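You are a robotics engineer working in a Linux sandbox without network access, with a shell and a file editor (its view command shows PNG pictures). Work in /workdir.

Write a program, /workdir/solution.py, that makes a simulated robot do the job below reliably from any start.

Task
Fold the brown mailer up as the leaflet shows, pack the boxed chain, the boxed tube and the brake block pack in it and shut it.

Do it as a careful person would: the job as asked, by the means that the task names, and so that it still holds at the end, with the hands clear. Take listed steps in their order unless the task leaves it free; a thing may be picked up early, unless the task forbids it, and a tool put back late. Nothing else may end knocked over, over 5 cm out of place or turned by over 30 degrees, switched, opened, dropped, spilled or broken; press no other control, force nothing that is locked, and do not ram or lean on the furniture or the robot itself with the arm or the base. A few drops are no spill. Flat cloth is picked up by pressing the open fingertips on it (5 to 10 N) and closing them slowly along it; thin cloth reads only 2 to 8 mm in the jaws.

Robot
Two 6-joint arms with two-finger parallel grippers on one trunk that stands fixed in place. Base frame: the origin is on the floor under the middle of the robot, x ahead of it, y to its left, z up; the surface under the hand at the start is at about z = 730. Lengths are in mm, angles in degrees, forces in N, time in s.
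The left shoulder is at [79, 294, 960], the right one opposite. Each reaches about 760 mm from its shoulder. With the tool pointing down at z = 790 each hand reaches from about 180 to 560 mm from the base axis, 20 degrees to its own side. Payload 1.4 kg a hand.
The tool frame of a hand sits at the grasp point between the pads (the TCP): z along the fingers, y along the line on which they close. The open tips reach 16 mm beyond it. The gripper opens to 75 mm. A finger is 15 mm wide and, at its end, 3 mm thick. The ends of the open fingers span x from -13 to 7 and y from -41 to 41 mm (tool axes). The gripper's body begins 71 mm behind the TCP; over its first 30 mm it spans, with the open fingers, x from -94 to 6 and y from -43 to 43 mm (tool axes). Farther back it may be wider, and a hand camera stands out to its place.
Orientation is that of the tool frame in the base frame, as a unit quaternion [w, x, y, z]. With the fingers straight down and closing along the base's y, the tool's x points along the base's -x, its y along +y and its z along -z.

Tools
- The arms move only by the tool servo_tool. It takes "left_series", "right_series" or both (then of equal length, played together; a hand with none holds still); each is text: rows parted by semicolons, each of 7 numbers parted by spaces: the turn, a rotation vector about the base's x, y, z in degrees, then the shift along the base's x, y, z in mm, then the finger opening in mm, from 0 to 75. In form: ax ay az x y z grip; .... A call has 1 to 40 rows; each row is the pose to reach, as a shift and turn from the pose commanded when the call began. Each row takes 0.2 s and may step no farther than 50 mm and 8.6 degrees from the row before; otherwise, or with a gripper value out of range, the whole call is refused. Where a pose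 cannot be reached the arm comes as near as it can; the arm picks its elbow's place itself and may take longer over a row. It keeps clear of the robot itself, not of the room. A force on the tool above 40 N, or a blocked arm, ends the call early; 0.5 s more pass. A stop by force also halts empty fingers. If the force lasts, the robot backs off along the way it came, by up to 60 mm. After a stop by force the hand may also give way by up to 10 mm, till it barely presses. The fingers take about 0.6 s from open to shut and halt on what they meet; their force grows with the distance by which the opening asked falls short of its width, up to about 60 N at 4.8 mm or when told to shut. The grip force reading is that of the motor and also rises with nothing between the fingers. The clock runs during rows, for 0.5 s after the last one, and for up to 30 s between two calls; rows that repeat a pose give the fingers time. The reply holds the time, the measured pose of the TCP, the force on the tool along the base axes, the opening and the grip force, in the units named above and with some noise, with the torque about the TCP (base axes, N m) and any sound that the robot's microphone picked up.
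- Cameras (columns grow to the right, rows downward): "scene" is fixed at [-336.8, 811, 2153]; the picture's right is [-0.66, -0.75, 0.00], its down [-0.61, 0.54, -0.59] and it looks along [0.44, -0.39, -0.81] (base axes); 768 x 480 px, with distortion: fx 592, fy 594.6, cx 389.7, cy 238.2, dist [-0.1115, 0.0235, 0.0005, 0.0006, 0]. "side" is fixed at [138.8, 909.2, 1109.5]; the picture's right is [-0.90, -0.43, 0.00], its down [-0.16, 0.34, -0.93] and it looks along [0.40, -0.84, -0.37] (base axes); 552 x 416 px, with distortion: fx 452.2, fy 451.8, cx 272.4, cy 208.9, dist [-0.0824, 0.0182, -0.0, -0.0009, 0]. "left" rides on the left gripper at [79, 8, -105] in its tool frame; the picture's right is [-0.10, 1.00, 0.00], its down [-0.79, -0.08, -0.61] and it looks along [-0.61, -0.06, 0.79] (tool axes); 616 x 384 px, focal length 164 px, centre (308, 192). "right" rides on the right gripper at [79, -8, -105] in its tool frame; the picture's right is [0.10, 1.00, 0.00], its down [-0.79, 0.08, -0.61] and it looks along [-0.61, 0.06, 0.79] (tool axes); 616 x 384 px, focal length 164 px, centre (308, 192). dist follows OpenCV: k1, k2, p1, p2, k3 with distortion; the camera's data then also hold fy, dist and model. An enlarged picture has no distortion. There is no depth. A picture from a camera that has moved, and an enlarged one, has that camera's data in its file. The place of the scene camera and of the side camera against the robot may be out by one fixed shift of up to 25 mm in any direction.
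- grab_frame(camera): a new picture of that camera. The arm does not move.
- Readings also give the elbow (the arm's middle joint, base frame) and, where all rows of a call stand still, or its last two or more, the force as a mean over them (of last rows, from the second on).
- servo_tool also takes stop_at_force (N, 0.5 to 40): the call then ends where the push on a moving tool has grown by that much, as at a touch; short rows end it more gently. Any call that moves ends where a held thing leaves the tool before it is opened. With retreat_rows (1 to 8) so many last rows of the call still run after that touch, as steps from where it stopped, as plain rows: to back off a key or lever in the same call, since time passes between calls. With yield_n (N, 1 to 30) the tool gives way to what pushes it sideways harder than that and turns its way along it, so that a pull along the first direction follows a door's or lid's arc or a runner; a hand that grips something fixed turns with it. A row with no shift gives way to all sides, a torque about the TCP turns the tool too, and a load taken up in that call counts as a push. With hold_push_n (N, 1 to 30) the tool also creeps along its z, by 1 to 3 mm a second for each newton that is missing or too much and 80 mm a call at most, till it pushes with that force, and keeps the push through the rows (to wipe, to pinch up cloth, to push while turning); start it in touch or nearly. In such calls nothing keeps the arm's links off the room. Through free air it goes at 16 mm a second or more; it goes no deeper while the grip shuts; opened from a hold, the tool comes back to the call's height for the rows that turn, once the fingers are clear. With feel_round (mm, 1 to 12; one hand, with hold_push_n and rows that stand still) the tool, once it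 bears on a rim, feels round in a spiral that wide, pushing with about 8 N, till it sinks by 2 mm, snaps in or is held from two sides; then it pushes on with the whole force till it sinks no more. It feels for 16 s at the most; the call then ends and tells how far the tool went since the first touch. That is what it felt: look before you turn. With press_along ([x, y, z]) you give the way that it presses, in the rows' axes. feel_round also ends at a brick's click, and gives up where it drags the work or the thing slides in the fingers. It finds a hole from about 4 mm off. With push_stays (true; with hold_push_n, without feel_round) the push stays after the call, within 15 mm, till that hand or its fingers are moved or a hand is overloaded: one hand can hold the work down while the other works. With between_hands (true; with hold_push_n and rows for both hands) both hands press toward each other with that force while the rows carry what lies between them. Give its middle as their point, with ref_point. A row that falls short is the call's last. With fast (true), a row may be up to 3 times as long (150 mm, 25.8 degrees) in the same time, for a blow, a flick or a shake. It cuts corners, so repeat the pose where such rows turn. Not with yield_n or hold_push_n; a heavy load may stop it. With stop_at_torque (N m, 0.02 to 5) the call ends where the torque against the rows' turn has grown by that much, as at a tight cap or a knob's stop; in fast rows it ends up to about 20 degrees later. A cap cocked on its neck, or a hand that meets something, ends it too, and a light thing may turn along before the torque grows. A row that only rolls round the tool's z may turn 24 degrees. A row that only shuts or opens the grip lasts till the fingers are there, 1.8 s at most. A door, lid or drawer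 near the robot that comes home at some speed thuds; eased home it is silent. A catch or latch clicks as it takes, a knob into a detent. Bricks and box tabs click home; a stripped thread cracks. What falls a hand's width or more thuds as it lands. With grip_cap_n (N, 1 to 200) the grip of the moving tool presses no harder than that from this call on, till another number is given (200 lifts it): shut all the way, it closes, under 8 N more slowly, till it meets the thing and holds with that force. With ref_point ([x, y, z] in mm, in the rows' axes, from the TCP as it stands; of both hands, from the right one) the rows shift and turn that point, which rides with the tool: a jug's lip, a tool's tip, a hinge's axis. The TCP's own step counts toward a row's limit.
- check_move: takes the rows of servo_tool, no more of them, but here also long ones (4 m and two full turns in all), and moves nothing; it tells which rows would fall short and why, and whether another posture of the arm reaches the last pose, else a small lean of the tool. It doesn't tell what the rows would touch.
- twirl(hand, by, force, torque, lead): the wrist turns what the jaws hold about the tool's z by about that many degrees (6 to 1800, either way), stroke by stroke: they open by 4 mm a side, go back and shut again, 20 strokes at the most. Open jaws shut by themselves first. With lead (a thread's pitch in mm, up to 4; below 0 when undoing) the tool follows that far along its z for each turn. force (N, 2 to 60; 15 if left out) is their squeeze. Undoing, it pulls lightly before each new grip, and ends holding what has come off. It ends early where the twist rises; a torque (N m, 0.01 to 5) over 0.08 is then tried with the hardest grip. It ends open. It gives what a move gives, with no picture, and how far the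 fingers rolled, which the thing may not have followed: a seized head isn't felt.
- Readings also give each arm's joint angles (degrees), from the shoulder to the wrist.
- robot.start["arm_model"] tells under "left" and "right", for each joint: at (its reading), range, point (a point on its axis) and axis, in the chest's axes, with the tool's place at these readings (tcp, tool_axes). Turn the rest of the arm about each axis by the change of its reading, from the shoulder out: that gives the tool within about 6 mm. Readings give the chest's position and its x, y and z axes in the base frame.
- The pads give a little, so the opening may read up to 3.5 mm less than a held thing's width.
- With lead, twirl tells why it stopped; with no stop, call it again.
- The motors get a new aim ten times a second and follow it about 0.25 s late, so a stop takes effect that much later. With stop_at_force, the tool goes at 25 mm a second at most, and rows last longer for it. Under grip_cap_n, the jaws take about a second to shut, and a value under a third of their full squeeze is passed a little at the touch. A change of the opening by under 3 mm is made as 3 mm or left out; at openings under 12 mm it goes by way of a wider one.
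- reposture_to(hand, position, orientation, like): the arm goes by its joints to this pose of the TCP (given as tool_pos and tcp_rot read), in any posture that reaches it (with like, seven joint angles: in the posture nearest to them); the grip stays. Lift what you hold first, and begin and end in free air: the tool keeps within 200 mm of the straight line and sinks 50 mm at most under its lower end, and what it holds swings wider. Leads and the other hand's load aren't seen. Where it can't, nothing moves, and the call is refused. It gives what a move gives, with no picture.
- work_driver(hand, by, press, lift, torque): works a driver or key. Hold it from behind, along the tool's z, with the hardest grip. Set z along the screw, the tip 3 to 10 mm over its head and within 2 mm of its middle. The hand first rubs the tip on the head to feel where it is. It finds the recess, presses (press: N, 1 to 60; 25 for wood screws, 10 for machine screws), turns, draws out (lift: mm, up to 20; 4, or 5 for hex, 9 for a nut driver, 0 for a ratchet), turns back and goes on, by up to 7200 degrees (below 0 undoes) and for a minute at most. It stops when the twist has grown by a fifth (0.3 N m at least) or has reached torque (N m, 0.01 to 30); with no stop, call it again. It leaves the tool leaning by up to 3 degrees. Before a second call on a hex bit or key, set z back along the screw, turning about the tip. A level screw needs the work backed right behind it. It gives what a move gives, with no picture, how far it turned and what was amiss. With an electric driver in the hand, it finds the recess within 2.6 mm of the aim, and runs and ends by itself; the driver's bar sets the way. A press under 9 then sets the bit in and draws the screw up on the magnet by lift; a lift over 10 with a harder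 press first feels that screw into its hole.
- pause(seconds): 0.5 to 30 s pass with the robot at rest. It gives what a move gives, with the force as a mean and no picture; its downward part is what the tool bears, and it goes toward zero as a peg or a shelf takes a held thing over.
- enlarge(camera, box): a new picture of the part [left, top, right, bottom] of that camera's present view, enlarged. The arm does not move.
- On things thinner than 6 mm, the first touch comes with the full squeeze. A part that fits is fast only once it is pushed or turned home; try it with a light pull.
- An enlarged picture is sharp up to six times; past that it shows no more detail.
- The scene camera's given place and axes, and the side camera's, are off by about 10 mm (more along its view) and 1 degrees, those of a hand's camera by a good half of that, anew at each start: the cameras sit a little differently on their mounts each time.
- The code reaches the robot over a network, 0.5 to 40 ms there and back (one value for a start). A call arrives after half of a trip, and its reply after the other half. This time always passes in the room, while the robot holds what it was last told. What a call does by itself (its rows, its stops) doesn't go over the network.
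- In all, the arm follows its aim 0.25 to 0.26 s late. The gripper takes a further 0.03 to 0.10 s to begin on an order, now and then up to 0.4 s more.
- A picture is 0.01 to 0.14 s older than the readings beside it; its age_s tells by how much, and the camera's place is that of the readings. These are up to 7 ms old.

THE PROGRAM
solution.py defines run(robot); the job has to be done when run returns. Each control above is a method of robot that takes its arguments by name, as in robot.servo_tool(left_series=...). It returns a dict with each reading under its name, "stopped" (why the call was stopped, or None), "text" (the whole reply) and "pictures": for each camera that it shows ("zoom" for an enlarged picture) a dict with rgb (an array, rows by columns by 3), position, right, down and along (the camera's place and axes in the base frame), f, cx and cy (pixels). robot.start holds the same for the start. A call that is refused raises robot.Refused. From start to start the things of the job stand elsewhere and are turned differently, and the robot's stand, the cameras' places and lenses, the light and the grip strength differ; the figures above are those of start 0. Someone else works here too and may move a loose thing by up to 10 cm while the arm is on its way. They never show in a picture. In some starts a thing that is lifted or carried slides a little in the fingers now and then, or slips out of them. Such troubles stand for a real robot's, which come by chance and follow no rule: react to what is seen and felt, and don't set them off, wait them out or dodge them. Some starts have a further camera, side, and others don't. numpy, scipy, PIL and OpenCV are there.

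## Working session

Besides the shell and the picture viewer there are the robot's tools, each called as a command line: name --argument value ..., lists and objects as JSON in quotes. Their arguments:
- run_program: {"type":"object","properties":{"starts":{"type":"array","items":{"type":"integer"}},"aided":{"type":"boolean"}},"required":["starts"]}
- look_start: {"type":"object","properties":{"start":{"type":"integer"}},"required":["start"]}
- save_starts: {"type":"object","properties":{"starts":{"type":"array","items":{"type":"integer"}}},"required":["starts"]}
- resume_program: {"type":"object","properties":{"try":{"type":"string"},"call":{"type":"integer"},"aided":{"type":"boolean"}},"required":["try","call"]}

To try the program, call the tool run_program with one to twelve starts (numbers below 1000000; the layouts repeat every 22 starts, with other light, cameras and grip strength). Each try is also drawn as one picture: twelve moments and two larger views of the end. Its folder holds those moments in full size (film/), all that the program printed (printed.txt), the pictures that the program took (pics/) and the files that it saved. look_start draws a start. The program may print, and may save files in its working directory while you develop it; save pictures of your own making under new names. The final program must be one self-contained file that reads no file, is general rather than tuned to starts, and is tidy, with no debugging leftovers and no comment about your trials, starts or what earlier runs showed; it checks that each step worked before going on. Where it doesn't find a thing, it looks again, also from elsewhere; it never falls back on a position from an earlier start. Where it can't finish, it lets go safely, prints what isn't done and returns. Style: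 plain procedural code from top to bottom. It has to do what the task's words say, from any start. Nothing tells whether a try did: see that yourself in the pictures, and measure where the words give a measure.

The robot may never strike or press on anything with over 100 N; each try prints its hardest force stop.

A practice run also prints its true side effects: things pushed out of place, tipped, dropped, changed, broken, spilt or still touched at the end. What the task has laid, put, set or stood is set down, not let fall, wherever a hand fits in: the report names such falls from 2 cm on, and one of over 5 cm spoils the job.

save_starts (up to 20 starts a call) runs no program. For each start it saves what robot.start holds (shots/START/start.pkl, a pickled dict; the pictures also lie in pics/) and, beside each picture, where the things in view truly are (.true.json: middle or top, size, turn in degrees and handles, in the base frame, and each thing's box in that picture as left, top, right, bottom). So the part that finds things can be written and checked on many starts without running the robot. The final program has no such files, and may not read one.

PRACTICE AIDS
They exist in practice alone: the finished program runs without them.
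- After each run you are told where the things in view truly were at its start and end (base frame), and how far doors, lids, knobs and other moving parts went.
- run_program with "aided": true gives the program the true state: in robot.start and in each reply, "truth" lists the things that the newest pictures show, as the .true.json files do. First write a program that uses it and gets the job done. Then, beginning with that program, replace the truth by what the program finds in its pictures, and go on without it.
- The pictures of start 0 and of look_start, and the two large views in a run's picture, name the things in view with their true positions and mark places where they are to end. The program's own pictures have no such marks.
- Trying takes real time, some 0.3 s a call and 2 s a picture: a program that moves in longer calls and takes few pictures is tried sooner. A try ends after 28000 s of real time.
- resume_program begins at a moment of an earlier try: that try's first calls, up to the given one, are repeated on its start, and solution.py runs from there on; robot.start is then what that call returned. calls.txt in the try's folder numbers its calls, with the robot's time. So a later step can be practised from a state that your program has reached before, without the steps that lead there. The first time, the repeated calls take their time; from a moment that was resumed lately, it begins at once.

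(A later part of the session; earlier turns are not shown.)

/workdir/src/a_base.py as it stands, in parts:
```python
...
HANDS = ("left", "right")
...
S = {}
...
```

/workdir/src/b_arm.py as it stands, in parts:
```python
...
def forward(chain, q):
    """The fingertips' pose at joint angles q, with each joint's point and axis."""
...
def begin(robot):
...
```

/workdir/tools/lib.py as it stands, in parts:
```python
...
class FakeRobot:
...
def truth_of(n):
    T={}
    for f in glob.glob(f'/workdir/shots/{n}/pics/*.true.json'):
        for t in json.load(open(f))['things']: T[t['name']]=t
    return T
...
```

```bash
cd /workdir && cat exp/common.py exp/e11.py exp/e12.py exp/e13.py exp/e14.py; cat tools/build.py tools/last.sh
```

```text
sn,cs=sin,cos
L='left'
def keep_pic(name,p):
    x,m=S.get('tried',(S['x'],None))
    Image.fromarray(overlay(p,x,m)).save(f"s{DEV['n']:02d}_{name}.png"); DEV['n']+=1
def see(hand=L,name=None,box=WIDE):
    p=photo(hand,box); x0,d0=S['x'].copy(),S['doubt'].copy(); m=fit_mailer(p); x,mm=S['tried']
    DEV['k']=DEV.get('k',0)+1
    pickle.dump(dict(p=p,x=x0,doubt=d0,truth=DEV['truth'],chain=S[hand]['chain'],call=len(DEV['calls'])),open(f"look{DEV['k']:03d}.pkl",'wb'))
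    log('see',name,m is not None,f'{np.nansum(mm):.0f}/{(~np.isnan(mm)).sum()}',x[30:33],'play',x[49:52],{n:round(a) for n,a in zip(FOLDS,x[33:49]) if abs(a)>1},'|',angles())
    if name: keep_pic(name,p)
    return m
def handsnap(hand, name, box=(208,110,408,235)):
    z = S['robot'].enlarge(camera=hand, box=list(box))
    Image.fromarray(z['pictures']['zoom']['rgb']).save(f"s{DEV['n']:02d}_{name}.png"); DEV['n'] += 1
def st(t,h=L):
    M=box_frame(); T=inv(M)@pose(h); w=S[h]['width']
    log(t,h[0],apply(T,[0,-w/2,0]),apply(T,[0,w/2,0]),'z',np.degrees(np.arcsin(T[:2,2])),'F',S[h]['force']@M[:3,:3],'w',w,'g',S[h]['squeeze'],angles())
def side(name,p=(0,0,30),half=150,cam='side'): snap(name,apply(box_frame(),p),half,cam)
DOWN=axes(-UP,[-1,0,0])
def rebegin(robot):
    resume(robot); note(robot.start)
def true_fold(n): return DEV['truth'][n]['now']
def crease_frame(name,s):
    """origin on the crease (card's middle), y outward along the flat panel, z out of the parent's inner face"""
    parent,point,way,_=PANELS[name]; along=np.abs(way[[1,0,2]])
    return panel_frames()[parent]@frame(point+s*along,np.column_stack([np.cross(way,UP),way,UP]))
def hand_in(C,y,z,lean,flip,x=0,tilt=0):
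    """mid-tip at (y,z) of a crease frame, top leaning outward by lean"""
    return C@frame([x,y,z],turn([1,0,0],-lean)@turn([0,1,0],tilt)@axes(-UP,[flip,0,0]))
def best_flip(C,h=L):
    return 1 if C[:2,0]@(vec(60,300 if h==L else -300)-C[:2,3])>0 else -1
def pinch(name,s,length,th0,roll,P,rate=6,h=L,lean0=3.5):
    C=crease_frame(name,s); f=best_flip(C); sy=np.sign(hand_in(C,0,0,0,f)[:3,1]@C[:3,1])
    edge=length*cs(th0)+1.5*sn(th0); b=min(75-edge-3.5,18)
    def H(lean,width,bb=b): return hand_in(C,-bb,1.0,lean,f)@frame([0,sy*width/2,0])
    def pr(T,width,k=1): return pushing(h,T,-P*k*UP,[0,-sy*width/2,0])
    place(h,[frame((25+length*sn(th0))*UP)@H(lean0,75),frame(4*UP)@H(lean0,75)],grip=75,grip_cap_n=200)
    move(h,[H(lean0,75),frame(-1.5*UP)@H(lean0,75),pr(H(lean0,75),75,.4),pr(H(lean0,75),75)],speed=90,rest=1); st('press')
    move(h,[],rest=1,grip=0,grip_cap_n=10); st('shut'); w=S[h]['width']; b=w-edge
    if b>2:
        rows=[]; n=int(np.ceil(roll/rate))
        for i in range(1,n+1):
            wi=w-max(b-3,0)*i/n; rows.append((pr(H(lean0-roll*i/n,wi,b-(b-4)*i/n),wi),w-3.2-3.1*int((w-wi)/3.1+.3)))
        if DEV.get('step'):
            for r in rows[:DEV['step']]:
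                must(play({h:[r]},grip_cap_n=200)); st(f'roll {r[1]:.1f}'); snap('r',apply(C,[0,25,10]),45)
            raise RuntimeError
        must(play({h:rows},grip_cap_n=200)); st(f'rolled {[round(r[1]) for r in rows]}')
    move(h,[frame(4*UP)@pose(h)@frame([0,sy*4,0]),frame(30*UP)@pose(h)@frame([0,sy*6,0])],grip=75,rest=1,grip_cap_n=200); st('open')
def view(h=L,name=None,z=110):
    move(h,[box_frame()@frame([0,0,z],axes(-UP,[0,-1,0]))],rest=2); expect('box',None,[6,6,2]); return see(h,name)
def on_flap(C,f,th,r,lean,w,off=1.5):
    """outer finger's tip on the flap's outer face, r from the crease"""
    sy=np.sign(hand_in(C,0,0,0,f)[:3,1]@C[:3,1])
    return hand_in(C,r*cs(th)+off*sn(th),r*sn(th)-off*cs(th),lean,f)@frame([0,-sy*w/2,0])
def main(robot):
    begin(robot)
    m=DEV['truth']['brown mailer']; expect('box',[m['centre'][0],m['centre'][1],m['yaw']],[15,15,3])
    c=box_frame()[:3,3]; R=axes(-UP,[0,-1,0])
    move(L,[frame(c+[0,0,150],DOWN)],rest=2,grip=75); log(see_fingertips(L)); see(L)
    for a,b,r,dx,dy in ((0,0,80,0,-40),(0,35,0,0,-40),(0,0,-80,0,40),(0,-35,0,0,40),(35,0,0,80,0),(0,0,0,0,0)):
        move(L,[frame(c+[dx,dy,80],turn([0,1,0],-a)@turn([1,0,0],b)@turn(UP,r)@DOWN)],rest=3); see()
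    log(S['x'][:15]); mark('cal')
    for p,f,v,du,da in (((0,0),9,15,40,0),((0,0),9,80,-40,0),((0,0),3,40,40,0),((0,0),20,40,-40,0),((162,0),9,15,0,-12),((162,0),3,40,0,-12),((162,0),20,40,0,12),((0,150),5,30,0,-12),((0,0),3,20,0,-15)):
        M=box_frame(); K=frame([*p,3],R if p[1]<100 else axes([0,.25,-1],[0,-1,0])); G=M@frame([du,0,0],turn(UP,da))
        place(L,[frame(20*UP)@M@K,frame(4*UP)@M@K])
        move(L,[pushing(L,M@K,-f*UP)],speed=40,rest=1); st(f'press {p,f,v,du,da}')
        move(L,[pushing(L,between(M,G,s)@K,-f*UP) for s in (.5,1)],speed=v,rest=2); st('dragged')
        move(L,[frame(3*UP)@pose(L),frame(15*UP)@pose(L),G@frame([0,0,90],R)],rest=2)
        m=DEV['truth']['brown mailer']; expect('box',[m['centre'][0],m['centre'][1],m['yaw']],[5,5,2]); fit_mailer(photo(L))
        D=inv(M)@box_frame(); log('MOVED',D[:2,3],rotvec(D[:3,:3])[2:],'at finger',apply(D,[*p,0])-[*p,0])
def main(robot):
    rebegin(robot)
    for name,s,length,P,roll in (('front wall',45,61.5,25,30),('left back ear',84,55,14,45)):
        for i in range(3):
            pinch(name,s,length,fold(name),roll,P)
            expect(name,true_fold(name),6); view(name=name[:5]+str(i))
            if fold(name)>30: break
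    mark('up')
def main(robot):
    rebegin(robot)
    name='front wall'
    for top,wait in ((90,0),(90,20),(122,0),(150,0),(178,0)):
        C=crease_frame(name,45); f=best_flip(C); th=fold(name); lean=min(38,90-th)
        E=61.5*vec(cs(th),sn(th))+2.5*vec(sn(th),-cs(th)); d=min(22,(E[1]+1.5-3)/cs(lean)); A=E-d*vec(sn(lean),cs(lean))
        sy=np.sign(hand_in(C,0,0,0,f)[:3,1]@C[:3,1]); H=lambda p,w:hand_in(C,*p,lean,f)@frame([0,-sy*w/2,0])
        r=61.5-d; G=lambda t,w=3:on_flap(C,f,t,r,90-t,w)
        place(L,[H(A+[8,0]+45*vec(sn(lean),cs(lean)),36),H(A+[8,0],36),H(A,36)],grip=36,speed=100); st('under')
        must(play({L:[(between(H(A,w),G(90-lean,w),k),w) for w,k in ((28,0),(20,0),(14,.2),(8,.6),(3,1))]+[(G(90-lean),0)]*2})); st('grab'); snap('grab',apply(C,[0,0,25]),70)
        move(L,[G(t) for t in np.linspace(90-lean,min(top,122),12)],speed=100,rest=1); st('folded')
        if wait: note(robot.pause(seconds=wait)); st('waited')
        if top>122:
            must(play({L:[(on_flap(C,f,t,r,l,w),w) for t,l,w in ((124,-32,8),(128,-32,14),(132,-30,20),(136,-26,28),(140,-20,36),(145,-14,44),(150,-8,50))]})); st('over'); snap('over',apply(C,[0,0,25]),70)
            for t in range(160,top+3,10): move(L,[on_flap(C,f,t,r,0,50,3)],speed=50); st(t)
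            snap('flat',apply(C,[0,0,25]),70)
            move(L,[on_flap(C,f,t,r,0,50) for t in range(top,50,-12)],speed=80)
        else:
            move(L,[G(t) for t in np.linspace(top,55,12)],speed=100,rest=1); st('back'); move(L,[],grip=30,rest=1)
        move(L,[aim(L)@frame([0,0,-50])]); st('free')
        expect(name,true_fold(name),6); view(name=f'v{top}')
def main(robot):
    rebegin(robot); S[L]['sent']=S[L]['joints']; S[L]['grip']=30; DEV['base']=85
    name='front wall'; expect('box',[411.3,268.9,-61.7],1); expect(name,50,1)
    for top,wait,reps in ((130,60,0),(130,0,5)):
        C=crease_frame(name,45); f=best_flip(C); r=38
        G=lambda t:hand_in(C,r*cs(t),r*sn(t),90-t,f); th=fold(name)
        place(L,[G(th+3)@frame([0,0,-50]),G(th+3)],grip=36,speed=100); move(L,[],grip=0,rest=1); st('grab')
        move(L,[G(t) for t in np.linspace(th,top,12)],speed=100,rest=1); st('folded'); log(DEV['last']['left_torque']@C[:3,:3]*1000)
        for i in range(wait//30): note(robot.pause(seconds=30)); st('waited'); log(DEV['last']['left_torque']@C[:3,:3]*1000)
        for i in range(reps): move(L,[G(t) for t in (120,110,100,90,80,90,100,110,120,130)],speed=150)
        for t in (110,90): move(L,[G(t+10),G(t)],rest=1); st('back'); log(DEV['last']['left_torque']@C[:3,:3]*1000)
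        if reps:
            move(L,[frame(60*UP)@G(90)],rest=3); st('lifted'); side('lifted',(0,80,40),170); log({k:t['now'] for k,t in DEV['truth'].items() if 'now' in t}); move(L,[G(90)],rest=1)
        move(L,[],grip=75,rest=1); move(L,[aim(L)@frame([0,0,-40])],speed=30); st('free')
        note(robot.pause(seconds=10)); st('later')
        expect(name,true_fold(name),6); view(name=f'v{top}')
import sys,glob,base64,zlib,pickle
parts=sorted(glob.glob('/workdir/src/*.py'))+[a for a in sys.argv[1:] if a.endswith('.py')]
txt='\n\n'.join(open(p).read() for p in parts)
res=None
for a in sys.argv[1:]:
    if '=' in a: txt+='\n'+a+'\n'
    elif ':' in a:
        run,name=a.split(':'); run,_,st=run.partition('_'); d=glob.glob(f'/workdir/runs/{int(run):03d}_start{st or "*"}')[0]
        b=pickle.load(open(f'{d}/states.pkl','rb'))[int(name)] if name.isdigit() else open(f'{d}/mark_{name}.pkl','rb').read(); res=name
        txt+='\nRESUME=%r\n'%base64.b64encode(zlib.compress(b))
        print('resume',d.split('/')[-1],pickle.loads(b)[0])
txt+='\nRESUME_AT=%r\n'%res
open('/workdir/solution.py','w').write(txt)
compile(txt,'solution.py','exec')
#!/bin/bash
cd /workdir; d=$(ls -d runs/* | tail -1); echo $d; cat $d/log.txt | cut -c1-260 | tail -${3:-200}; ls $d/s[0-9]*.png >/dev/null 2>&1 && python3 tools/mont.py v/a.png ${1:-3} ${2:-500} $d/s[0-9]*.png
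```

View /workdir/start0/pics/000_scene.png

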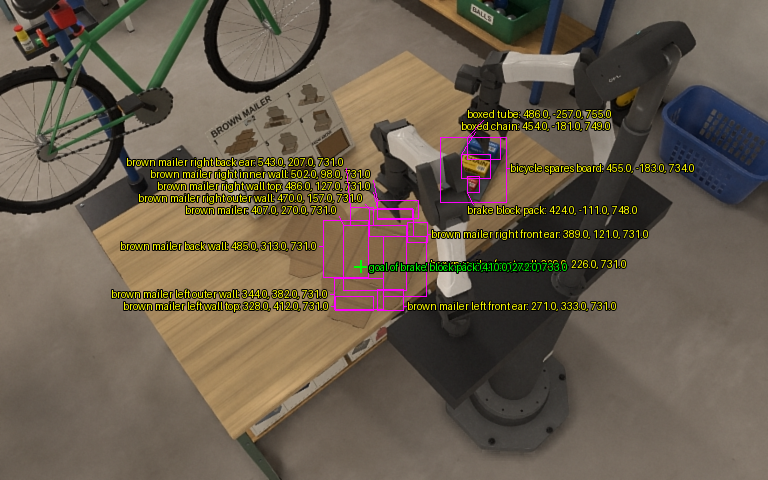

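View /workdir/start0/pics/000_side.png

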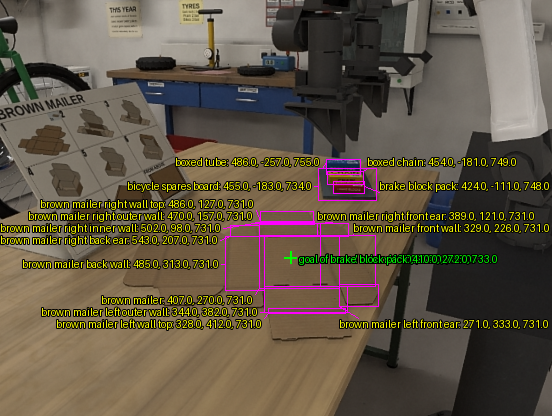

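```bash
cd /workdir && cat tools/model.py tools/lib.py tools/dry.py; python3 -c "
import json;d=json.load(open('shots/0/pics/000_scene.true.json'))
for t in (d if isinstance(d,list) else d.get('things',d)): print(t)
" | cut -c1-420
```

```text
# offline geometry: hand/arm/box clouds, clearances, drawing. exec after lib.py
from scipy.spatial import cKDTree
from PIL import Image
sn=lambda a:np.sin(np.radians(a)); cs=lambda a:np.cos(np.radians(a))
FH=[0,25,45,58,68,87]; FX=[-7,-28,-47,-66,-92,-94]; FT=[3,8,15,21,25,25]
def hand_boxes(w,hand):
    B=[]
    for s in (1,-1):
        for i in range(len(FH)-2):
            B.append([[x,s*(w/2+t*k),-h] for h,xl,t in zip(FH[i:i+2],FX[i:i+2],FT[i:i+2]) for x in (xl,6) for k in (0,1)])
    box=lambda x,y,z:[[a,b,c] for c in z for a in x for b in y]
    yy=max(43,w/2+25)
    B.append(box((-94,6),(-yy,yy),(-68,-87))); B.append(box((-94,6),(-43,43),(-87,-117)))
    B.append(box((-70,-16),(-27,27),(-117,-215)))
    c=8 if hand=='left' else -8
    B.append(box((63,95),(c-14,c+14),(-105,-137)))
    B.append([[x,c*k+y,z+dz] for x,z,k in ((-15,-165,0),(70,-125,1)) for dz in (-5,5) for y in (-5,5)])
    return np.array(B,float)
def fill(b,step=6):
    b=b.reshape(2,2,2,3); n=[int(np.ceil(np.linalg.norm(np.take(b,1,a)-np.take(b,0,a),axis=-1).max()/step))+1 for a in range(3)]
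    g=np.stack(np.meshgrid(*[np.linspace(0,1,k) for k in n],indexing='ij'),-1).reshape(-1,3); g=g[((g==0)|(g==1)).any(1)]
    W=np.stack([1-g,g],-1); return np.einsum('ni,nj,nk,ijkc->nc',W[:,0],W[:,1],W[:,2],b)
_HC={}
def hand_cloud(w,hand):
    k=(round(w),hand)
    if k not in _HC: _HC[k]=np.vstack([fill(b,5 if i<8 else 9) for i,b in enumerate(hand_boxes(w,hand))])
    return _HC[k]
def arm_caps(hand,q):
    T,P,A=forward(S[hand]['chain'],q)
    return [(P[1],P[2],38),(P[2],P[2],50),(P[2]+.25*(P[3]-P[2]),P[3],36),(P[3],P[4]+15*A[4],34)]
def cap_balls(C): return np.array([[*(a+(b-a)*t),r] for a,b,r in C for t in np.linspace(0,1,2+int(np.linalg.norm(b-a)/15))])
def mirror(p): return [(-u,v) for u,v in p][::-1]
def panels():
    P={'base':(None,None,None,[(-98.3,-59),(98.3,-59),(98.3,59),(-98.3,59)])}
    P['FW']=('base',(0,-59),(0,-1),[(-95,-120),(95,-120),(95,-59),(-95,-59)])
    P['BW']=('base',(0,59),(0,1),[(-95,59),(95,59),(95,120),(-95,120)])
    P['LID']=('BW',(0,120),(0,1),[(-87,120),(87,120),(87,234.3),(-87,234.3)])
    P['TF']=('LID',(0,234.3),(0,1),[(-85,234.3),(85,234.3),(85,278),(75,288.5),(-75,288.5),(-85,278)])
    for n,s in (('L',-1),('R',1)):
        m=lambda p:[(s*u,v) for u,v in p]
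        for e,k in (('F',-1),('B',1)): P[n+e+'E']=(e+'W',(95*s,0),(s,0),m([(u,k*v) for u,v in [(95,62),(148,62),(151,65),(151,102),(134,118),(95,118)]]))
        P[n+'OW']=('base',(98.3*s,0),(s,0),m([(98.3,-59),(159.3,-59),(159.3,59),(98.3,59)]))
        P[n+'WT']=(n+'OW',(159.3*s,0),(s,0),m([(159.3,-56),(166,-56),(166,56),(159.3,56)]))
        P[n+'IW']=(n+'WT',(166*s,0),(s,0),m([(166,-54),(224,-54),(224,54),(166,54)]))
        P[n+'LW']=('LID',(87*s,0),(s,0),m([(87,123),(110,134),(128,158),(139,190),(139,215),(130,228),(87,231)]))
    return P
PAN=panels()
def box_polys(M,ang):
    F={};out={}
    for n,(par,p,d,poly) in PAN.items():
        if par is None: F[n]=M@frame([0,0,1.5])
        else:
            p=vec(*p,0); F[n]=F[par]@frame(p,turn(np.cross([*d,0],UP),ang.get(n,0)))@frame(-p)
        out[n]=(F[n],np.array(poly,float))
    return out
def poly_dist(F,poly,X):
    L=apply(inv(F),X); a=poly; e=np.roll(poly,-1,0)-a; r=L[:,None,:2]-a
    t=np.clip((r*e).sum(-1)/(e*e).sum(-1),0,1); d=np.linalg.norm(r-t[...,None]*e,axis=-1).min(1)
    c=e[:,0]*r[...,1]-e[:,1]*r[...,0]; d[(c>=0).all(1)|(c<=0).all(1)]=0
    return np.hypot(d,L[:,2])-1.5
def solve(hand,T):
    b=vec(60,300 if hand=='left' else -300); w=apply(T,[-43,0,-183]); j1=-np.degrees(np.arctan2(w[1]-b[1],w[0]-b[0]))
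    best=None
    for j6 in (0,-90,90):
        q,m=inverse(S[hand]['chain'],T,[j1,35,110,30,90,j6])
        if m>-50:
            q[5]=(q[5]+180)%360-180; r=S[hand]['chain']['range']; m=min((q-r[:,0]).min(),(r[:,1]-q).min(),168-q[2],q[2]-35)
        if best is None or m>best[1]: best=(q,m)
        if m>0: break
    return best
def check(poses,M=None,ang={},near=6):
    """poses: hand -> (T,width)"""
    txt=[];C={};Bl={}
    for h,(T,w) in poses.items():
        q,m=solve(h,T); C[h]=apply(T,hand_cloud(w,h)); Bl[h]=cap_balls(arm_caps(h,q))
        s=f"{h[0]} m{m:.0f} q{q.round().astype(int).tolist()} low{C[h][:,2].min()-730:.0f}"
        X=np.vstack([np.c_[C[h],np.zeros(len(C[h]))],Bl[h][-8:]]); d=(np.hypot(np.maximum(X[:,0]-140,0),np.maximum(abs(X[:,2]-885)-12,0))-X[:,3]).min()
        if d<25: s+=f' PLATE{d:.0f}'
        if M is not None:
            s+=''.join(f' {n}:{d:.0f}' for n,(F,p) in box_polys(M,ang).items() if (d:=poly_dist(F,p,C[h]).min())<near)
        txt.append(s)
    if len(C)==2:
        tl,tr=cKDTree(C['left']),cKDTree(C['right']); l,r=Bl['left'],Bl['right']
        d=min(tl.query(C['right'])[0].min(),(tl.query(r[:,:3])[0]-r[:,3]).min(),(tr.query(l[:,:3])[0]-l[:,3]).min(),(np.linalg.norm(l[:,None,:3]-r[:,:3],axis=-1)-l[:,3:]-r[:,3]).min())
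        txt.append(f'GAP{d:.0f}')
    return ' | '.join(txt)
def draw(poses,M=None,ang={},eye=(-0.5,1,0.6),at=None,scale=1.0,size=(480,400),cam=None,img=None):
    at=M[:3,3]+[0,0,80] if at is None else np.array(at); f=-unit(eye); r=unit(np.cross(f,UP if abs(f[2])<.99 else [1,0,0])); d=np.cross(f,r)
    def pr(X):
        X=np.asarray(X,float)
        if cam is not None:
            D=X-cam['position']; z=D@cam['along']; return np.stack([cam['cx']+cam['f']*(D@cam['right'])/z,cam['cy']+cam['f']*(D@cam['down'])/z],-1),z
        return np.stack([(X-at)@r*scale+size[0]/2,(X-at)@d*scale+size[1]/2],-1),(X-at)@f
    im=np.full((size[1],size[0],3),255,np.uint8) if img is None else img.copy(); Z=np.full(im.shape[:2],1e9); faces=[]
    if M is not None:
        for n,(F,p) in box_polys(M,ang).items(): faces.append((apply(F,np.c_[p,np.zeros(len(p))]),(215,165,105)))
    for h,(T,w) in poses.items():
        for b in hand_boxes(w,h):
            b=apply(T,b)
            for k in ((0,1,3,2),(4,5,7,6),(0,1,5,4),(2,3,7,6),(0,2,6,4),(1,3,7,5)): faces.append((b[list(k)],(120,150,220) if h=='left' else (130,200,130)))
    yy,xx=np.mgrid[:im.shape[0],:im.shape[1]]
    for X,c in faces:
        p,z=pr(X); ip=[np.round(p*16).astype(np.int32)]
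        if img is not None: cv2.polylines(im,ip,True,(255,255,0) if c[0]>200 else (0,255,255),1,cv2.LINE_AA,4); continue
        m=np.zeros(im.shape[:2],np.uint8); cv2.fillPoly(m,ip,1,shift=4); cv2.polylines(m,ip,True,2,1,shift=4); k=m>0
        co=np.linalg.lstsq(np.c_[p,np.ones(len(p))],z,rcond=None)[0]; zz=np.clip(co[0]*xx[k]+co[1]*yy[k]+co[2],z.min(),z.max())-(m[k]==2)*.7
        n=np.cross(X[1]-X[0],X[2]-X[0]); sh=.6+.4*abs(n@unit([.3,.5,.8]))/(np.linalg.norm(n)+1e-9)
        ok=zz<Z[k]; Y,Xx=yy[k][ok],xx[k][ok]; Z[Y,Xx]=zz[ok]; im[Y,Xx]=np.where((m[k][ok]==2)[:,None],40,np.array(c)*sh)
    for h,(T,w) in poses.items():
        for b in cap_balls(arm_caps(h,solve(h,T)[0]))[::2]:
            p,z=pr(b[:3]); cv2.circle(im,tuple(np.round(p).astype(int).tolist()),int(b[3]*(scale if cam is None else cam['f']/z)),(150,150,150),1,cv2.LINE_AA)
    return im
def save(ims,cols=3,path='/workdir/v/a.png'):
    ims=list(ims)+[np.zeros_like(ims[0])]*(-len(ims)%cols)
    Image.fromarray(np.vstack([np.hstack(ims[i:i+cols]) for i in range(0,len(ims),cols)])).save(path)
import glob,pickle,json,sys
for _p in sorted(glob.glob('/workdir/src/*.py')): exec(compile(open(_p).read(),_p,'exec'))
class FakeRobot:
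    def __init__(s,n): s.start=pickle.load(open(f'/workdir/shots/{n}/start.pkl','rb'))
def truth_of(n):
    T={}
    for f in glob.glob(f'/workdir/shots/{n}/pics/*.true.json'):
        for t in json.load(open(f))['things']: T[t['name']]=t
    return T
def log(*a): print(*a)
# kinematic dry run of solution.py: python3 tools/dry.py START
import sys,os,glob,json,pickle,numpy as np
from scipy.spatial.transform import Rotation
G={}
exec(compile(open('/workdir/solution.py').read(),'solution.py','exec'),G)
class Dry:
    class Refused(Exception): pass
    def __init__(s,n):
        s.start=pickle.load(open(f'/workdir/shots/{n}/start.pkl','rb'))
        T={}
        for f in glob.glob(f'/workdir/shots/{n}/pics/*.true.json'):
            for t in json.load(open(f))['things']: T[t['name']]=t
        s.start['truth']=list(T.values()); s.t=0; s.n=0; s.a={}
        for h in ('left','right'):
            ch=G['arm_chain'](s.start['arm_model'][h],np.array(s.start['chest position']))
            q=np.delete(s.start[h+'_joint angles'],2)
            w,x,y,z=s.start[h+'_tcp_rot']
            s.a[h]=dict(ch=ch,q=q,T=G['frame'](s.start[h+'_tool_pos'],Rotation.from_quat([x,y,z,w]).as_matrix()),w=75.)
    def reply(s,**k):
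        r=dict(stopped=None,text='',time=s.t,truth=s.start['truth'],pictures={})
        for h,a in s.a.items():
            x,y,z,w=Rotation.from_matrix(a['T'][:3,:3]).as_quat()
            r.update({h+'_tool_pos':a['T'][:3,3].tolist(),h+'_tcp_rot':[w,x,y,z],h+'_force':[0,0,s.push(h)],h+'_torque':[0,0,0],h+'_width':a['w'],h+'_grasp_force':0,h+'_joint angles':np.insert(a['q'],2,0).tolist()})
        r.update(k); return r
    def push(s,h):
        a=s.a[h]; return 2.5*max(0,730-G['apply'](a['T'],[[0,a['w']/2,16],[0,-a['w']/2,16]])[:,2].min())
    def servo_tool(s,stop_at_force=None,**k):
        s.n+=1; T0={h:s.a[h]['T'].copy() for h in s.a}; worst={}
        rows={h:[list(map(float,r.split())) for r in k[h+'_series'].split(';')] for h in s.a if h+'_series' in k}
        for i in range(len(next(iter(rows.values())))):
            s.t+=.2
            for h in rows:
                r=rows[h][i]; a=s.a[h]
                a['T']=G['frame'](T0[h][:3,3]+r[3:6],G['from_rotvec'](np.array(r[:3]))@T0[h][:3,:3]); a['w']=r[6] if not(r[6]==0 and a['w']>65 and ('grip_cap_n' in k or 'hold_push_n' in k)) else 70
                q,m=G['inverse'](a['ch'],a['T']@G['frame'](G['TIP']),a['q']); a['q']=q; m=99
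                if m<worst.get(h,(8,))[0]: worst[h]=(round(m),i,q.round())
                if stop_at_force and s.push(h)>stop_at_force: return s.reply(stopped='touch')
        s.t+=.5
        if worst: G['log']('!!! MARGIN',worst)
        return s.reply()
    def pause(s,seconds): s.t+=seconds; return s.reply()
    def grab_frame(s,camera): return dict(pictures={camera:s.start['pictures'].get(camera,s.start['pictures']['scene'])})
    def enlarge(s,camera,box): return dict(pictures={'zoom':s.start['pictures']['scene']})
os.makedirs('/tmp/dry',exist_ok=True); os.chdir('/tmp/dry')
if os.path.exists('log.txt'): os.remove('log.txt')
G['run'](Dry(int(sys.argv[1])))
L=open('log.txt').read().splitlines()
if len(sys.argv)>2: print('\n'.join(l[:200] for l in L))
else:
    for i,l in enumerate(L):
        if '!!!' in l: print(l[:200],'|',L[i+1][:60])
        elif not l.startswith('[') or 'File' in l: print(l[:200])
    print(L[-1])
{'name': 'brown mailer', 'centre': [407.0, 270.0, 731.0], 'size': [196.0, 118.0, 3.0], 'yaw': -61.0, 'tilt': 0, 'foot_top_z': [730.0, 733.0], 'box': [343, 225, 406, 290]}
{'name': 'boxed chain', 'centre': [454.0, -181.0, 749.0], 'size': [88.0, 52.0, 20.0], 'yaw': -156.0, 'tilt': 0, 'foot_top_z': [739.0, 759.0], 'box': [461, 154, 490, 178]}
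{'name': 'brown mailer inside', 'top': [410.0, 272.0, 733.0], 'size': [152.0, 91.0], 'yaw': -61.0}
{'name': 'boxed tube', 'centre': [486.0, -257.0, 755.0], 'size': [92.0, 44.0, 32.0], 'yaw': -159.0, 'tilt': 0, 'foot_top_z': [739.0, 771.0], 'box': [467, 137, 500, 159]}
{'name': 'brake block pack', 'centre': [424.0, -111.0, 748.0], 'size': [74.0, 36.0, 18.0], 'yaw': -157.0, 'tilt': 0, 'foot_top_z': [739.0, 757.0], 'box': [467, 176, 479, 192]}
{'name': 'brown mailer front wall', 'centre': [329.0, 226.0, 731.0], 'moves': 'turns', 'axis': [-0.49, 0.87, 0.0], 'pivot': [355.0, 241.0, 731.0], 'now': 0.0, 'shut_open': [90.0, 0.0], 'box': [383, 236, 426, 296]}
{'name': 'brown mailer right front ear', 'centre': [389.0, 121.0, 731.0], 'handles': [[402.0, 105.0, 731.0]], 'moves': 'turns', 'axis': [-0.87, -0.49, 0.0], 'pivot': [374.0, 143.0, 731.0], 'now': -0.0, 'shut_open': [90.0, 0.0], 'box': [407, 222, 427, 242]}
{'name': 'bicycle spares board', 'centre': [455.0, -183.0, 734.0], 'size': [130.0, 240.0, 9.0], 'yaw': -157.0, 'tilt': 0, 'foot_top_z': [730.0, 739.0], 'box': [440, 137, 506, 202]}
{'name': 'brown mailer right outer wall', 'centre': [470.0, 157.0, 731.0], 'moves': 'turns', 'axis': [-0.87, -0.49, 0.0], 'pivot': [455.0, 184.0, 731.0], 'now': -0.0, 'shut_open': [90.0, 0.0], 'box': [369, 209, 413, 236]}
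{'name': 'brown mailer left front ear', 'centre': [271.0, 333.0, 731.0], 'handles': [[264.0, 353.0, 731.0]], 'moves': 'turns', 'axis': [0.87, 0.49, 0.0], 'pivot': [282.0, 309.0, 731.0], 'now': -0.0, 'shut_open': [90.0, 0.0], 'box': [377, 289, 403, 310]}
{'name': 'brown mailer right wall top', 'centre': [486.0, 127.0, 731.0], 'moves': 'turns', 'axis': [-0.87, -0.49, 0.0], 'pivot': [484.0, 130.0, 731.0], 'now': 0.0, 'shut_open': [90.0, 0.0], 'box': [377, 208, 412, 219]}
{'name': 'brown mailer back wall', 'centre': [485.0, 313.0, 731.0], 'moves': 'turns', 'axis': [0.49, -0.87, 0.0], 'pivot': [458.0, 298.0, 731.0], 'now': -0.0, 'shut_open': [90.0, 0.0], 'box': [323, 220, 368, 277]}
{'name': 'brown mailer right inner wall', 'centre': [502.0, 98.0, 731.0], 'handles': [[513.0, 79.0, 731.0]], 'moves': 'turns', 'axis': [-0.87, -0.49, 0.0], 'pivot': [488.0, 124.0, 731.0], 'now': 0.0, 'shut_open': [90.0, 0.0], 'box': [377, 200, 418, 218]}
{'name': 'brown mailer left outer wall', 'centre': [344.0, 382.0, 731.0], 'moves': 'turns', 'axis': [0.87, 0.49, 0.0], 'pivot': [359.0, 356.0, 731.0], 'now': -0.0, 'shut_open': [90.0, 0.0], 'box': [334, 278, 383, 309]}
{'name': 'brown mailer right back ear', 'centre': [543.0, 207.0, 731.0], 'handles': [[549.0, 187.0, 731.0]], 'moves': 'turns', 'axis': [-0.87, -0.49, 0.0], 'pivot': [532.0, 231.0, 731.0], 'now': 0.0, 'shut_open': [90.0, 0.0], 'box': [350, 207, 373, 225]}
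{'name': 'brown mailer left wall top', 'centre': [328.0, 412.0, 731.0], 'moves': 'turns', 'axis': [0.87, 0.49, 0.0], 'pivot': [329.0, 409.0, 731.0], 'now': 0.0, 'shut_open': [90.0, 0.0], 'box': [335, 296, 373, 310]}
```

```bash
cd /workdir
ls tools; ls shots/0 shots/0/pics; grep -l -i edge tools/*.py; python3 - <<'E'
exec(open('/workdir/tools/lib.py').read())
for n in range(20):
    T=truth_of(n); m=T.get('brown mailer'); b=[t for k,t in T.items() if 'board' in k]
    print(n,m and (m['centre'][:2],m['yaw']),b and (b[0]['centre'][:2],b[0]['yaw']),[k for k in T if 'mailer' not in k and 'board' not in k and 'boxed' not in k and 'brake' not in k])
E
```

```text
build.py
dry.py
g1.py
g2.py
g3.py
geo.py
last.sh
lay.py
lib.py
model.py
mont.py
rect.py
t1.py
t2.py
t3.py
t4.py
t5.py
t6.py
shots/0:
pics
start.pkl

shots/0/pics:
000_left.json
000_left.png
000_left.true.json
000_right.json
000_right.png
000_right.true.json
000_scene.json
000_scene.png
000_scene.true.json
000_side.json
000_side.png
000_side.true.json
0 ([407.0, 270.0], -61.0) ([455.0, -183.0], -157.0) []
1 ([434.0, 298.0], -98.0) [] []
2 ([410.0, 222.0], -29.0) [] []
3 ([404.0, -5.0], -103.0) ([443.0, -348.0], 107.0) []
4 ([406.0, 233.0], -27.0) [] []
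5 ([418.0, 254.0], -63.0) [] []
6 ([364.0, 220.0], -120.0) ([336.0, -210.0], 154.0) []
7 ([472.0, 129.0], 177.0) ([431.0, -281.0], 97.0) []
8 ([297.0, 132.0], -70.0) ([499.0, -250.0], 73.0) []
9 ([405.0, 189.0], -97.0) [] []
10 ([368.0, 15.0], -74.0) [] []
11 ([359.0, 89.0], -120.0) ([355.0, -332.0], -180.0) []
12 ([353.0, 157.0], -103.0) [] []
13 ([467.0, 256.0], -61.0) [] []
14 ([473.0, 173.0], -167.0) ([410.0, -274.0], 19.0) []
15 ([417.0, 172.0], -120.0) ([376.0, -250.0], -28.0) []
16 ([445.0, 162.0], -106.0) ([478.0, -335.0], -147.0) []
17 ([447.0, 290.0], -102.0) [] []
18 ([405.0, 272.0], 28.0) [] []
19 ([419.0, 173.0], 159.0) ([322.0, -197.0], 79.0) []
```

```bash
cd /workdir && cat tools/rect.py; ls v
```

```text
import pickle,numpy as np,cv2
from PIL import Image
def proj(p,X):
    d=np.array(X)-p['position']
    z=d@p['along']
    x=d@p['right']/z; y=d@p['down']/z
    k=p.get('dist',[0]*5); r2=x*x+y*y; s=1+k[0]*r2+k[1]*r2*r2
    u=np.stack([p['cx']+p['f']*x*s,p['cy']+p.get('fy',p['f'])*y*s],-1)
    u[z<1]=-1
    return u
if __name__=='__main__':
    xs=np.arange(1000,50,-3.0); ys=np.arange(650,-550,-3.0)
    G=np.stack(list(np.meshgrid(xs,ys,indexing='ij'))+[np.full((len(xs),len(ys)),731.)],-1)
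    T=[]
    for s in range(20):
        st=pickle.load(open(f'shots/{s}/start.pkl','rb'))
        p=st['pictures']['scene']; u=proj(p,G).astype(np.float32)
        im=cv2.remap(p['rgb'],u[...,0],u[...,1],cv2.INTER_LINEAR)
        for x in range(100,1000,100):
            for y in range(-500,700,100):
                cv2.circle(im,(int((650-y)/3),int((1000-x)/3)),2 if (x,y)==(400,0) else 1,(255,0,0) if y==0 else (0,0,255),-1)
        cv2.putText(im,str(s),(5,20),0,0.7,(255,255,0),2)
        T.append(im)
    Image.fromarray(np.vstack([np.hstack(T[i*5:i*5+5]) for i in range(4)])).save('v/a.png')
a.png
mosaic.npy
```

```bash
cd /workdir && python3 tools/rect.py
```

```text
(no output)
```

View /workdir/v/a.png

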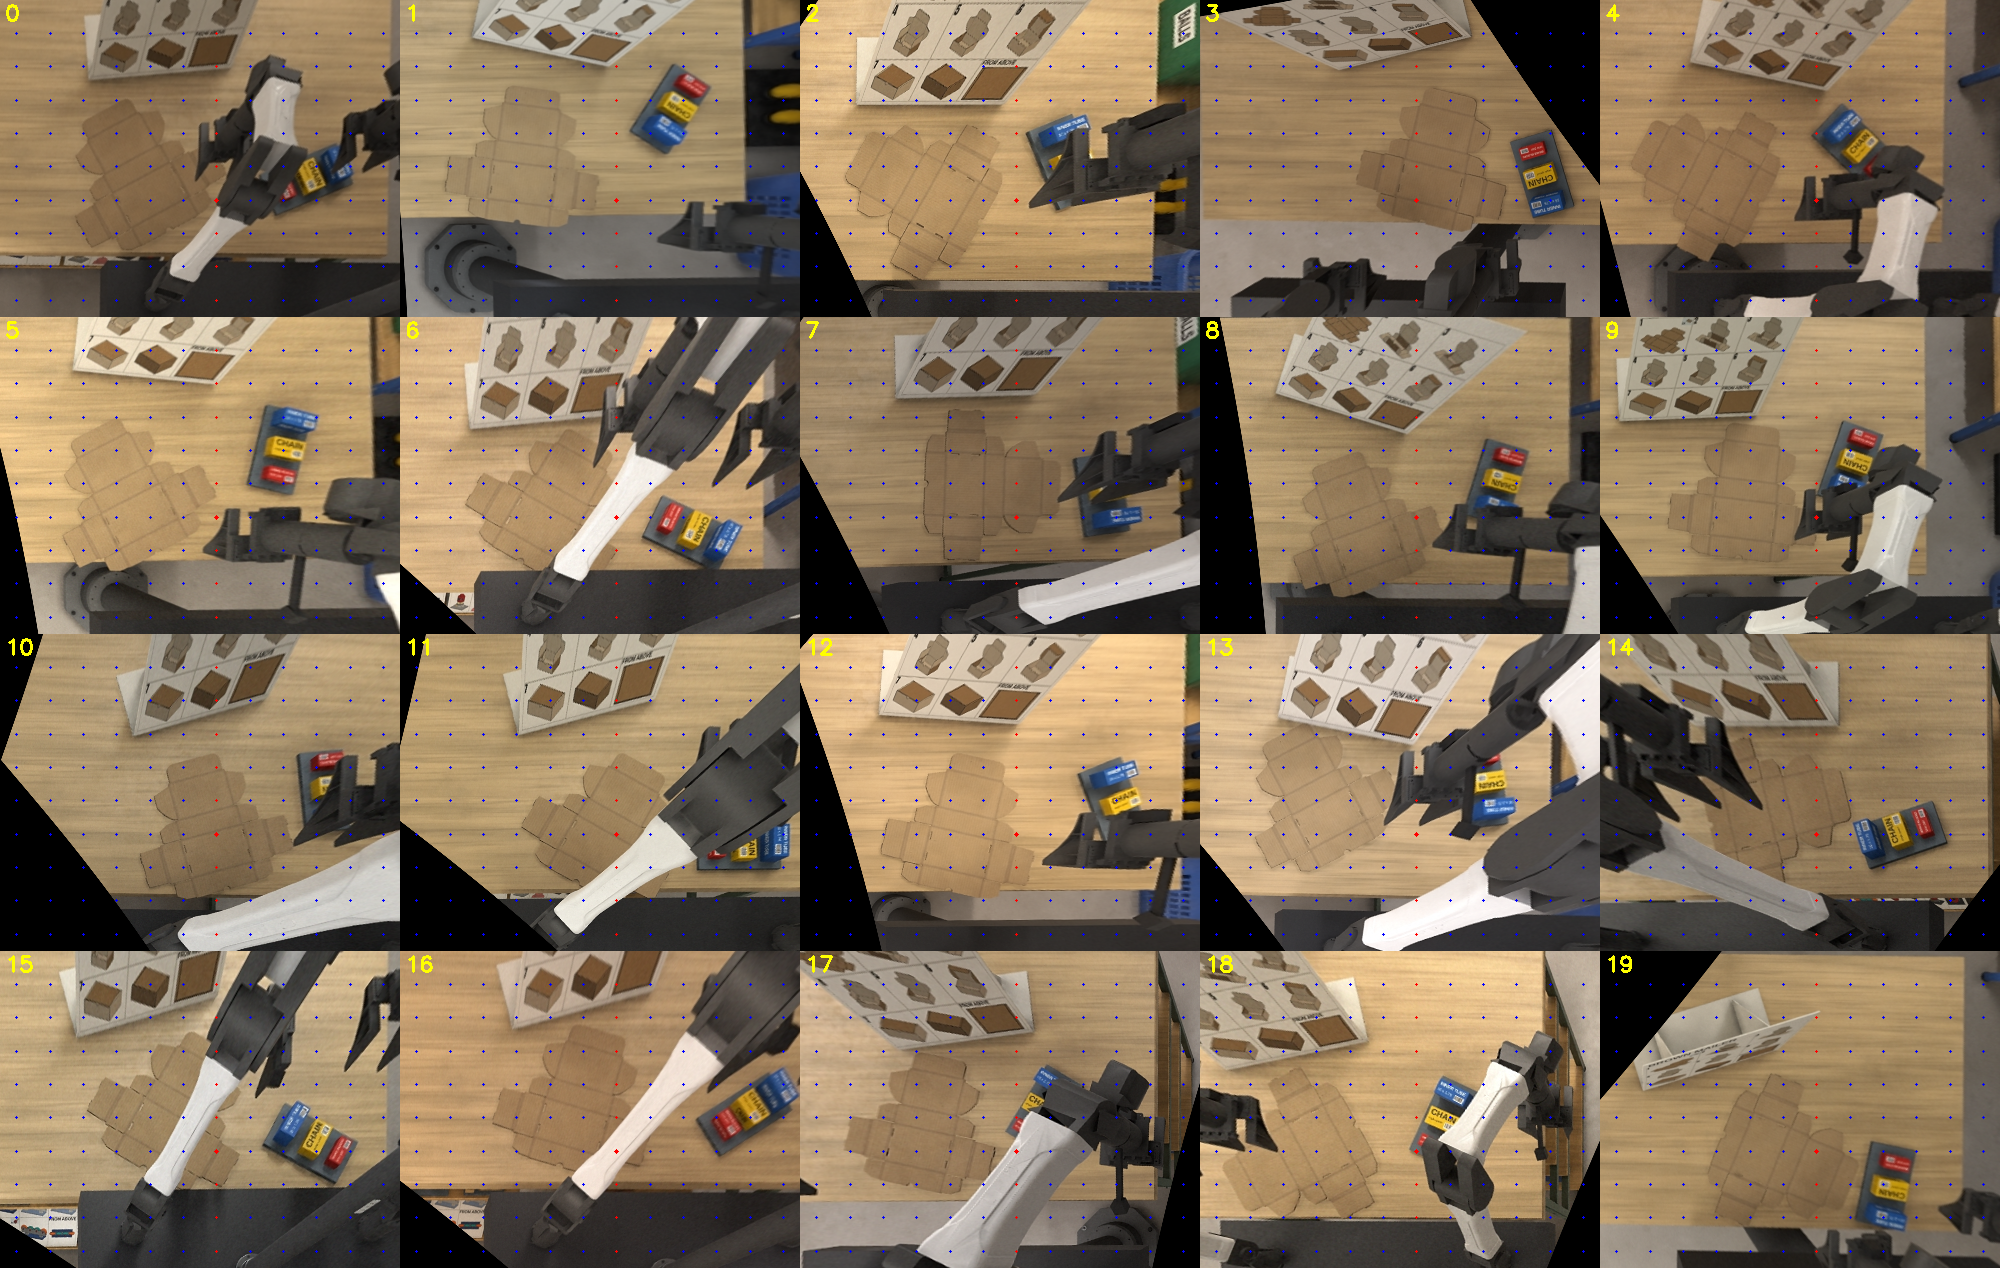

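```bash
cd /workdir && cat runs/040_start0/log.txt | sed -E 's/ l \[.*\] w/ w/' | cut -c1-170; cat runs/041_start0/log.txt | cut -c1-200; python3 - <<'E'
exec(open('/workdir/tools/lib.py').read())
np.set_printoptions(precision=3)
for n in (0,1):
  begin(FakeRobot(n))
  for h in HANDS[:2-n]:
    c=S[h]['chain']; print(c['range'].T)
    T,P,A=forward(c,np.array([0,0,90,90,90,0.])); print(np.c_[P,A]); print(T[:3])
E
```

```text
[65 140s] under w 36.0 g 0.5 M402,266,732,-62,t0 FW=17
[66 141s] grab w 7.0 g 6.5 M412,272,737,-61,t4 BW=3 FW=31
[69 145s] folded w 8.1 g 12.1 M421,276,733,-61,t2 BW=2 FW=67
[70 148s] back w 2.6 g 53.3 M407,267,732,-62,t1 BW=1 FW=53
[72 150s] free w 29.6 g 0.1 M413,271,732,-62,t0 FW=32
[74 154s] see v90 True 97/117 [406.8 268.2 -61.3] play [ 0.2 -0.  -0.7] {'front wall': 32, 'left back ear': 30} | M413,271,732,-62,t0 FW=32 LBE=30
[76 161s] under w 35.6 g 0.1 M413,271,732,-62,t0 FW=32
[77 163s] grab w 2.9 g 27.3 M420,273,732,-62,t1 FW=48
[79 166s] folded w 2.9 g 27.7 M418,273,731,-62,t0 FW=87 LBE=30
[80 187s] waited w 2.9 g 27.9 M418,273,731,-62,t0 FW=87 LBE=30
[81 190s] back w 2.9 g 27.7 M418,272,732,-62,t0 FW=54
[83 192s] free w 29.8 g 0.1 M418,272,732,-62,t0 FW=50
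[85 196s] see v90 True 98/123 [411.3 268.9 -61.7] play [ 0.1  0.  -0.3] {'front wall': 50, 'left back ear': 30} | M418,272,732,-62,t0 FW=50 LBE=30
[87 203s] under w 35.8 g 0.0 M418,272,732,-62,t0 FW=50
[88 205s] grab w 2.5 g 59.1 M425,274,732,-62,t0 FW=50
[90 211s] folded w 2.5 g 60.0 M419,274,731,-62,t0 FW=120 LBE=30
[91 216s] back w 2.5 g 60.2 M423,274,732,-64,t0 FW=54
[93 218s] free w 29.5 g 0.1 M423,274,732,-64,t0 FW=54
[95 222s] see v122 True 100/125 [416.1 270.9 -63.2] play [ 0.1  0.  -0.4] {'front wall': 54, 'left back ear': 30} | M423,274,732,-64,t0 FW=54 LBE=30
[97 229s] under w 35.5 g 0.0 M423,274,732,-64,t0 FW=54
[98 231s] grab w 2.5 g 59.8 M429,276,732,-63,t0 FW=53
[100 237s] folded w 2.5 g 59.9 M424,276,732,-63,t0 FW=121 LBE=30
[101 239s] over w 50.4 g 0.0 M468,301,732,-59,t0 FW=69 LBE=30
[105 242s] free w 50.3 g 0.0 M465,299,732,-60,t0 FW=50
[107 246s] see v150 False 36/113 [428.1 278.9 -62.2] play [ 0.3 -0.   0.6] {'front wall': 48, 'left back ear': 31} | M465,299,732,-60,t0 FW=50 LBE=30
[109 253s] under w 36.3 g 0.0 M465,299,732,-60,t0 FW=50
[110 255s] grab w 0.0 g 45.8 M465,299,732,-60,t0 FW=50
[112 261s] folded w 0.0 g 46.2 M473,305,732,-60,t0 FW=48
[113 263s] over w 50.1 g 0.2 M515,362,732,-43,t0 BW=-1 FW=49
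[115 264s] 160 w 50.1 g 0.0 M515,362,732,-43,t0 BW=-1 FW=49
[116 265s] 170 w 50.1 g 0.1 M515,362,732,-43,t0 BW=-1 FW=49
[117 266s] 180 w 50.1 g 0.2 M515,362,732,-43,t0 BW=-1 FW=49
[120 269s] free w 50.1 g 0.1 M515,362,732,-43,t0 BW=-1 FW=49
[122 273s] see v178 False 18/110 [421.6 276.3 -65.2] play [ 0.1 -0.  -0.3] {'front wall': 51, 'left back ear': 30} | M515,362,732,-43,t0 BW=-1 FW=49 LBE=30
[122 273s] real time 330.1905119419098
[88 203s] grab l [ 44.2 -82.   31.1] [ 44.2 -80.1  32.6] z [-0.3 37.7] F [-0.8  0.1  1.4] w 2.5 g 60.5 M419,272,732,-62,t0 FW=51
[88 203s]   File "solution.py", line 705, in main
    move(L,[G(t) for t in np.linspace(th,top,12)],speed=100,rest=1); st('folded'); log(DEV['last']['left_torque']@C[:3,:3]*1000)
  File "solution.py", line 216, in move
    raise RuntimeError(why)
RuntimeError: the left hand does not reach [402. 213. 761.] [ 10.  73.  49.  91.  70. -60.]
[88 203s] real time 107.94501614570618
[[-148.  -88.    2.  -88.    2. -118.]
 [ 173.  118.  175.   88.  178.  118.]]
[[  60.     299.9    919.1      0.       0.      -1.   ]
 [  79.986  299.84   960.       0.       1.       0.   ]
 [  80.026  299.916 1224.017    0.       1.       0.   ]
 [ 325.047  299.917 1283.959    0.       1.      -0.   ]
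 [ 364.491  299.923 1210.04     1.      -0.      -0.   ]
 [ 325.026  299.854 1174.655    0.      -0.       1.   ]]
[[  -1.       0.      -0.     281.032]
 [   0.       1.       0.     299.863]
 [   0.       0.      -1.    1027.708]]
[[-148.  -88.    2.  -88.    2. -118.]
 [ 173.  118.  175.   88.  178.  118.]]
[[  60.    -300.1    919.1      0.       0.       1.   ]
 [  79.972 -300.043  960.       0.       1.       0.   ]
 [  79.96  -300.07  1223.998    0.       1.       0.   ]
 [ 325.011 -300.072 1284.005    0.       1.      -0.   ]
 [ 364.44  -300.089 1210.      -1.       0.       0.   ]
 [ 324.961 -300.049 1174.7     -0.      -0.      -1.   ]]
[[  -1.       0.      -0.     280.958]
 [   0.       1.      -0.    -300.084]
 [   0.      -0.      -1.    1027.765]]
[[-148.  -88.    2.  -88.    2. -118.]
 [ 173.  118.  175.   88.  178.  118.]]
[[  59.8    300.     919.1      0.       0.      -1.   ]
 [  79.76   299.966  960.      -0.       1.       0.   ]
 [  79.764  299.991 1223.954   -0.       1.      -0.   ]
 [ 324.815  299.996 1284.019   -0.       1.      -0.   ]
 [ 364.331  300.024 1210.007    1.       0.       0.   ]
 [ 324.755  300.032 1174.716   -0.      -0.       1.   ]]
[[  -1.      -0.       0.     280.743]
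 [  -0.       1.       0.     300.023]
 [  -0.       0.      -1.    1027.717]]
```

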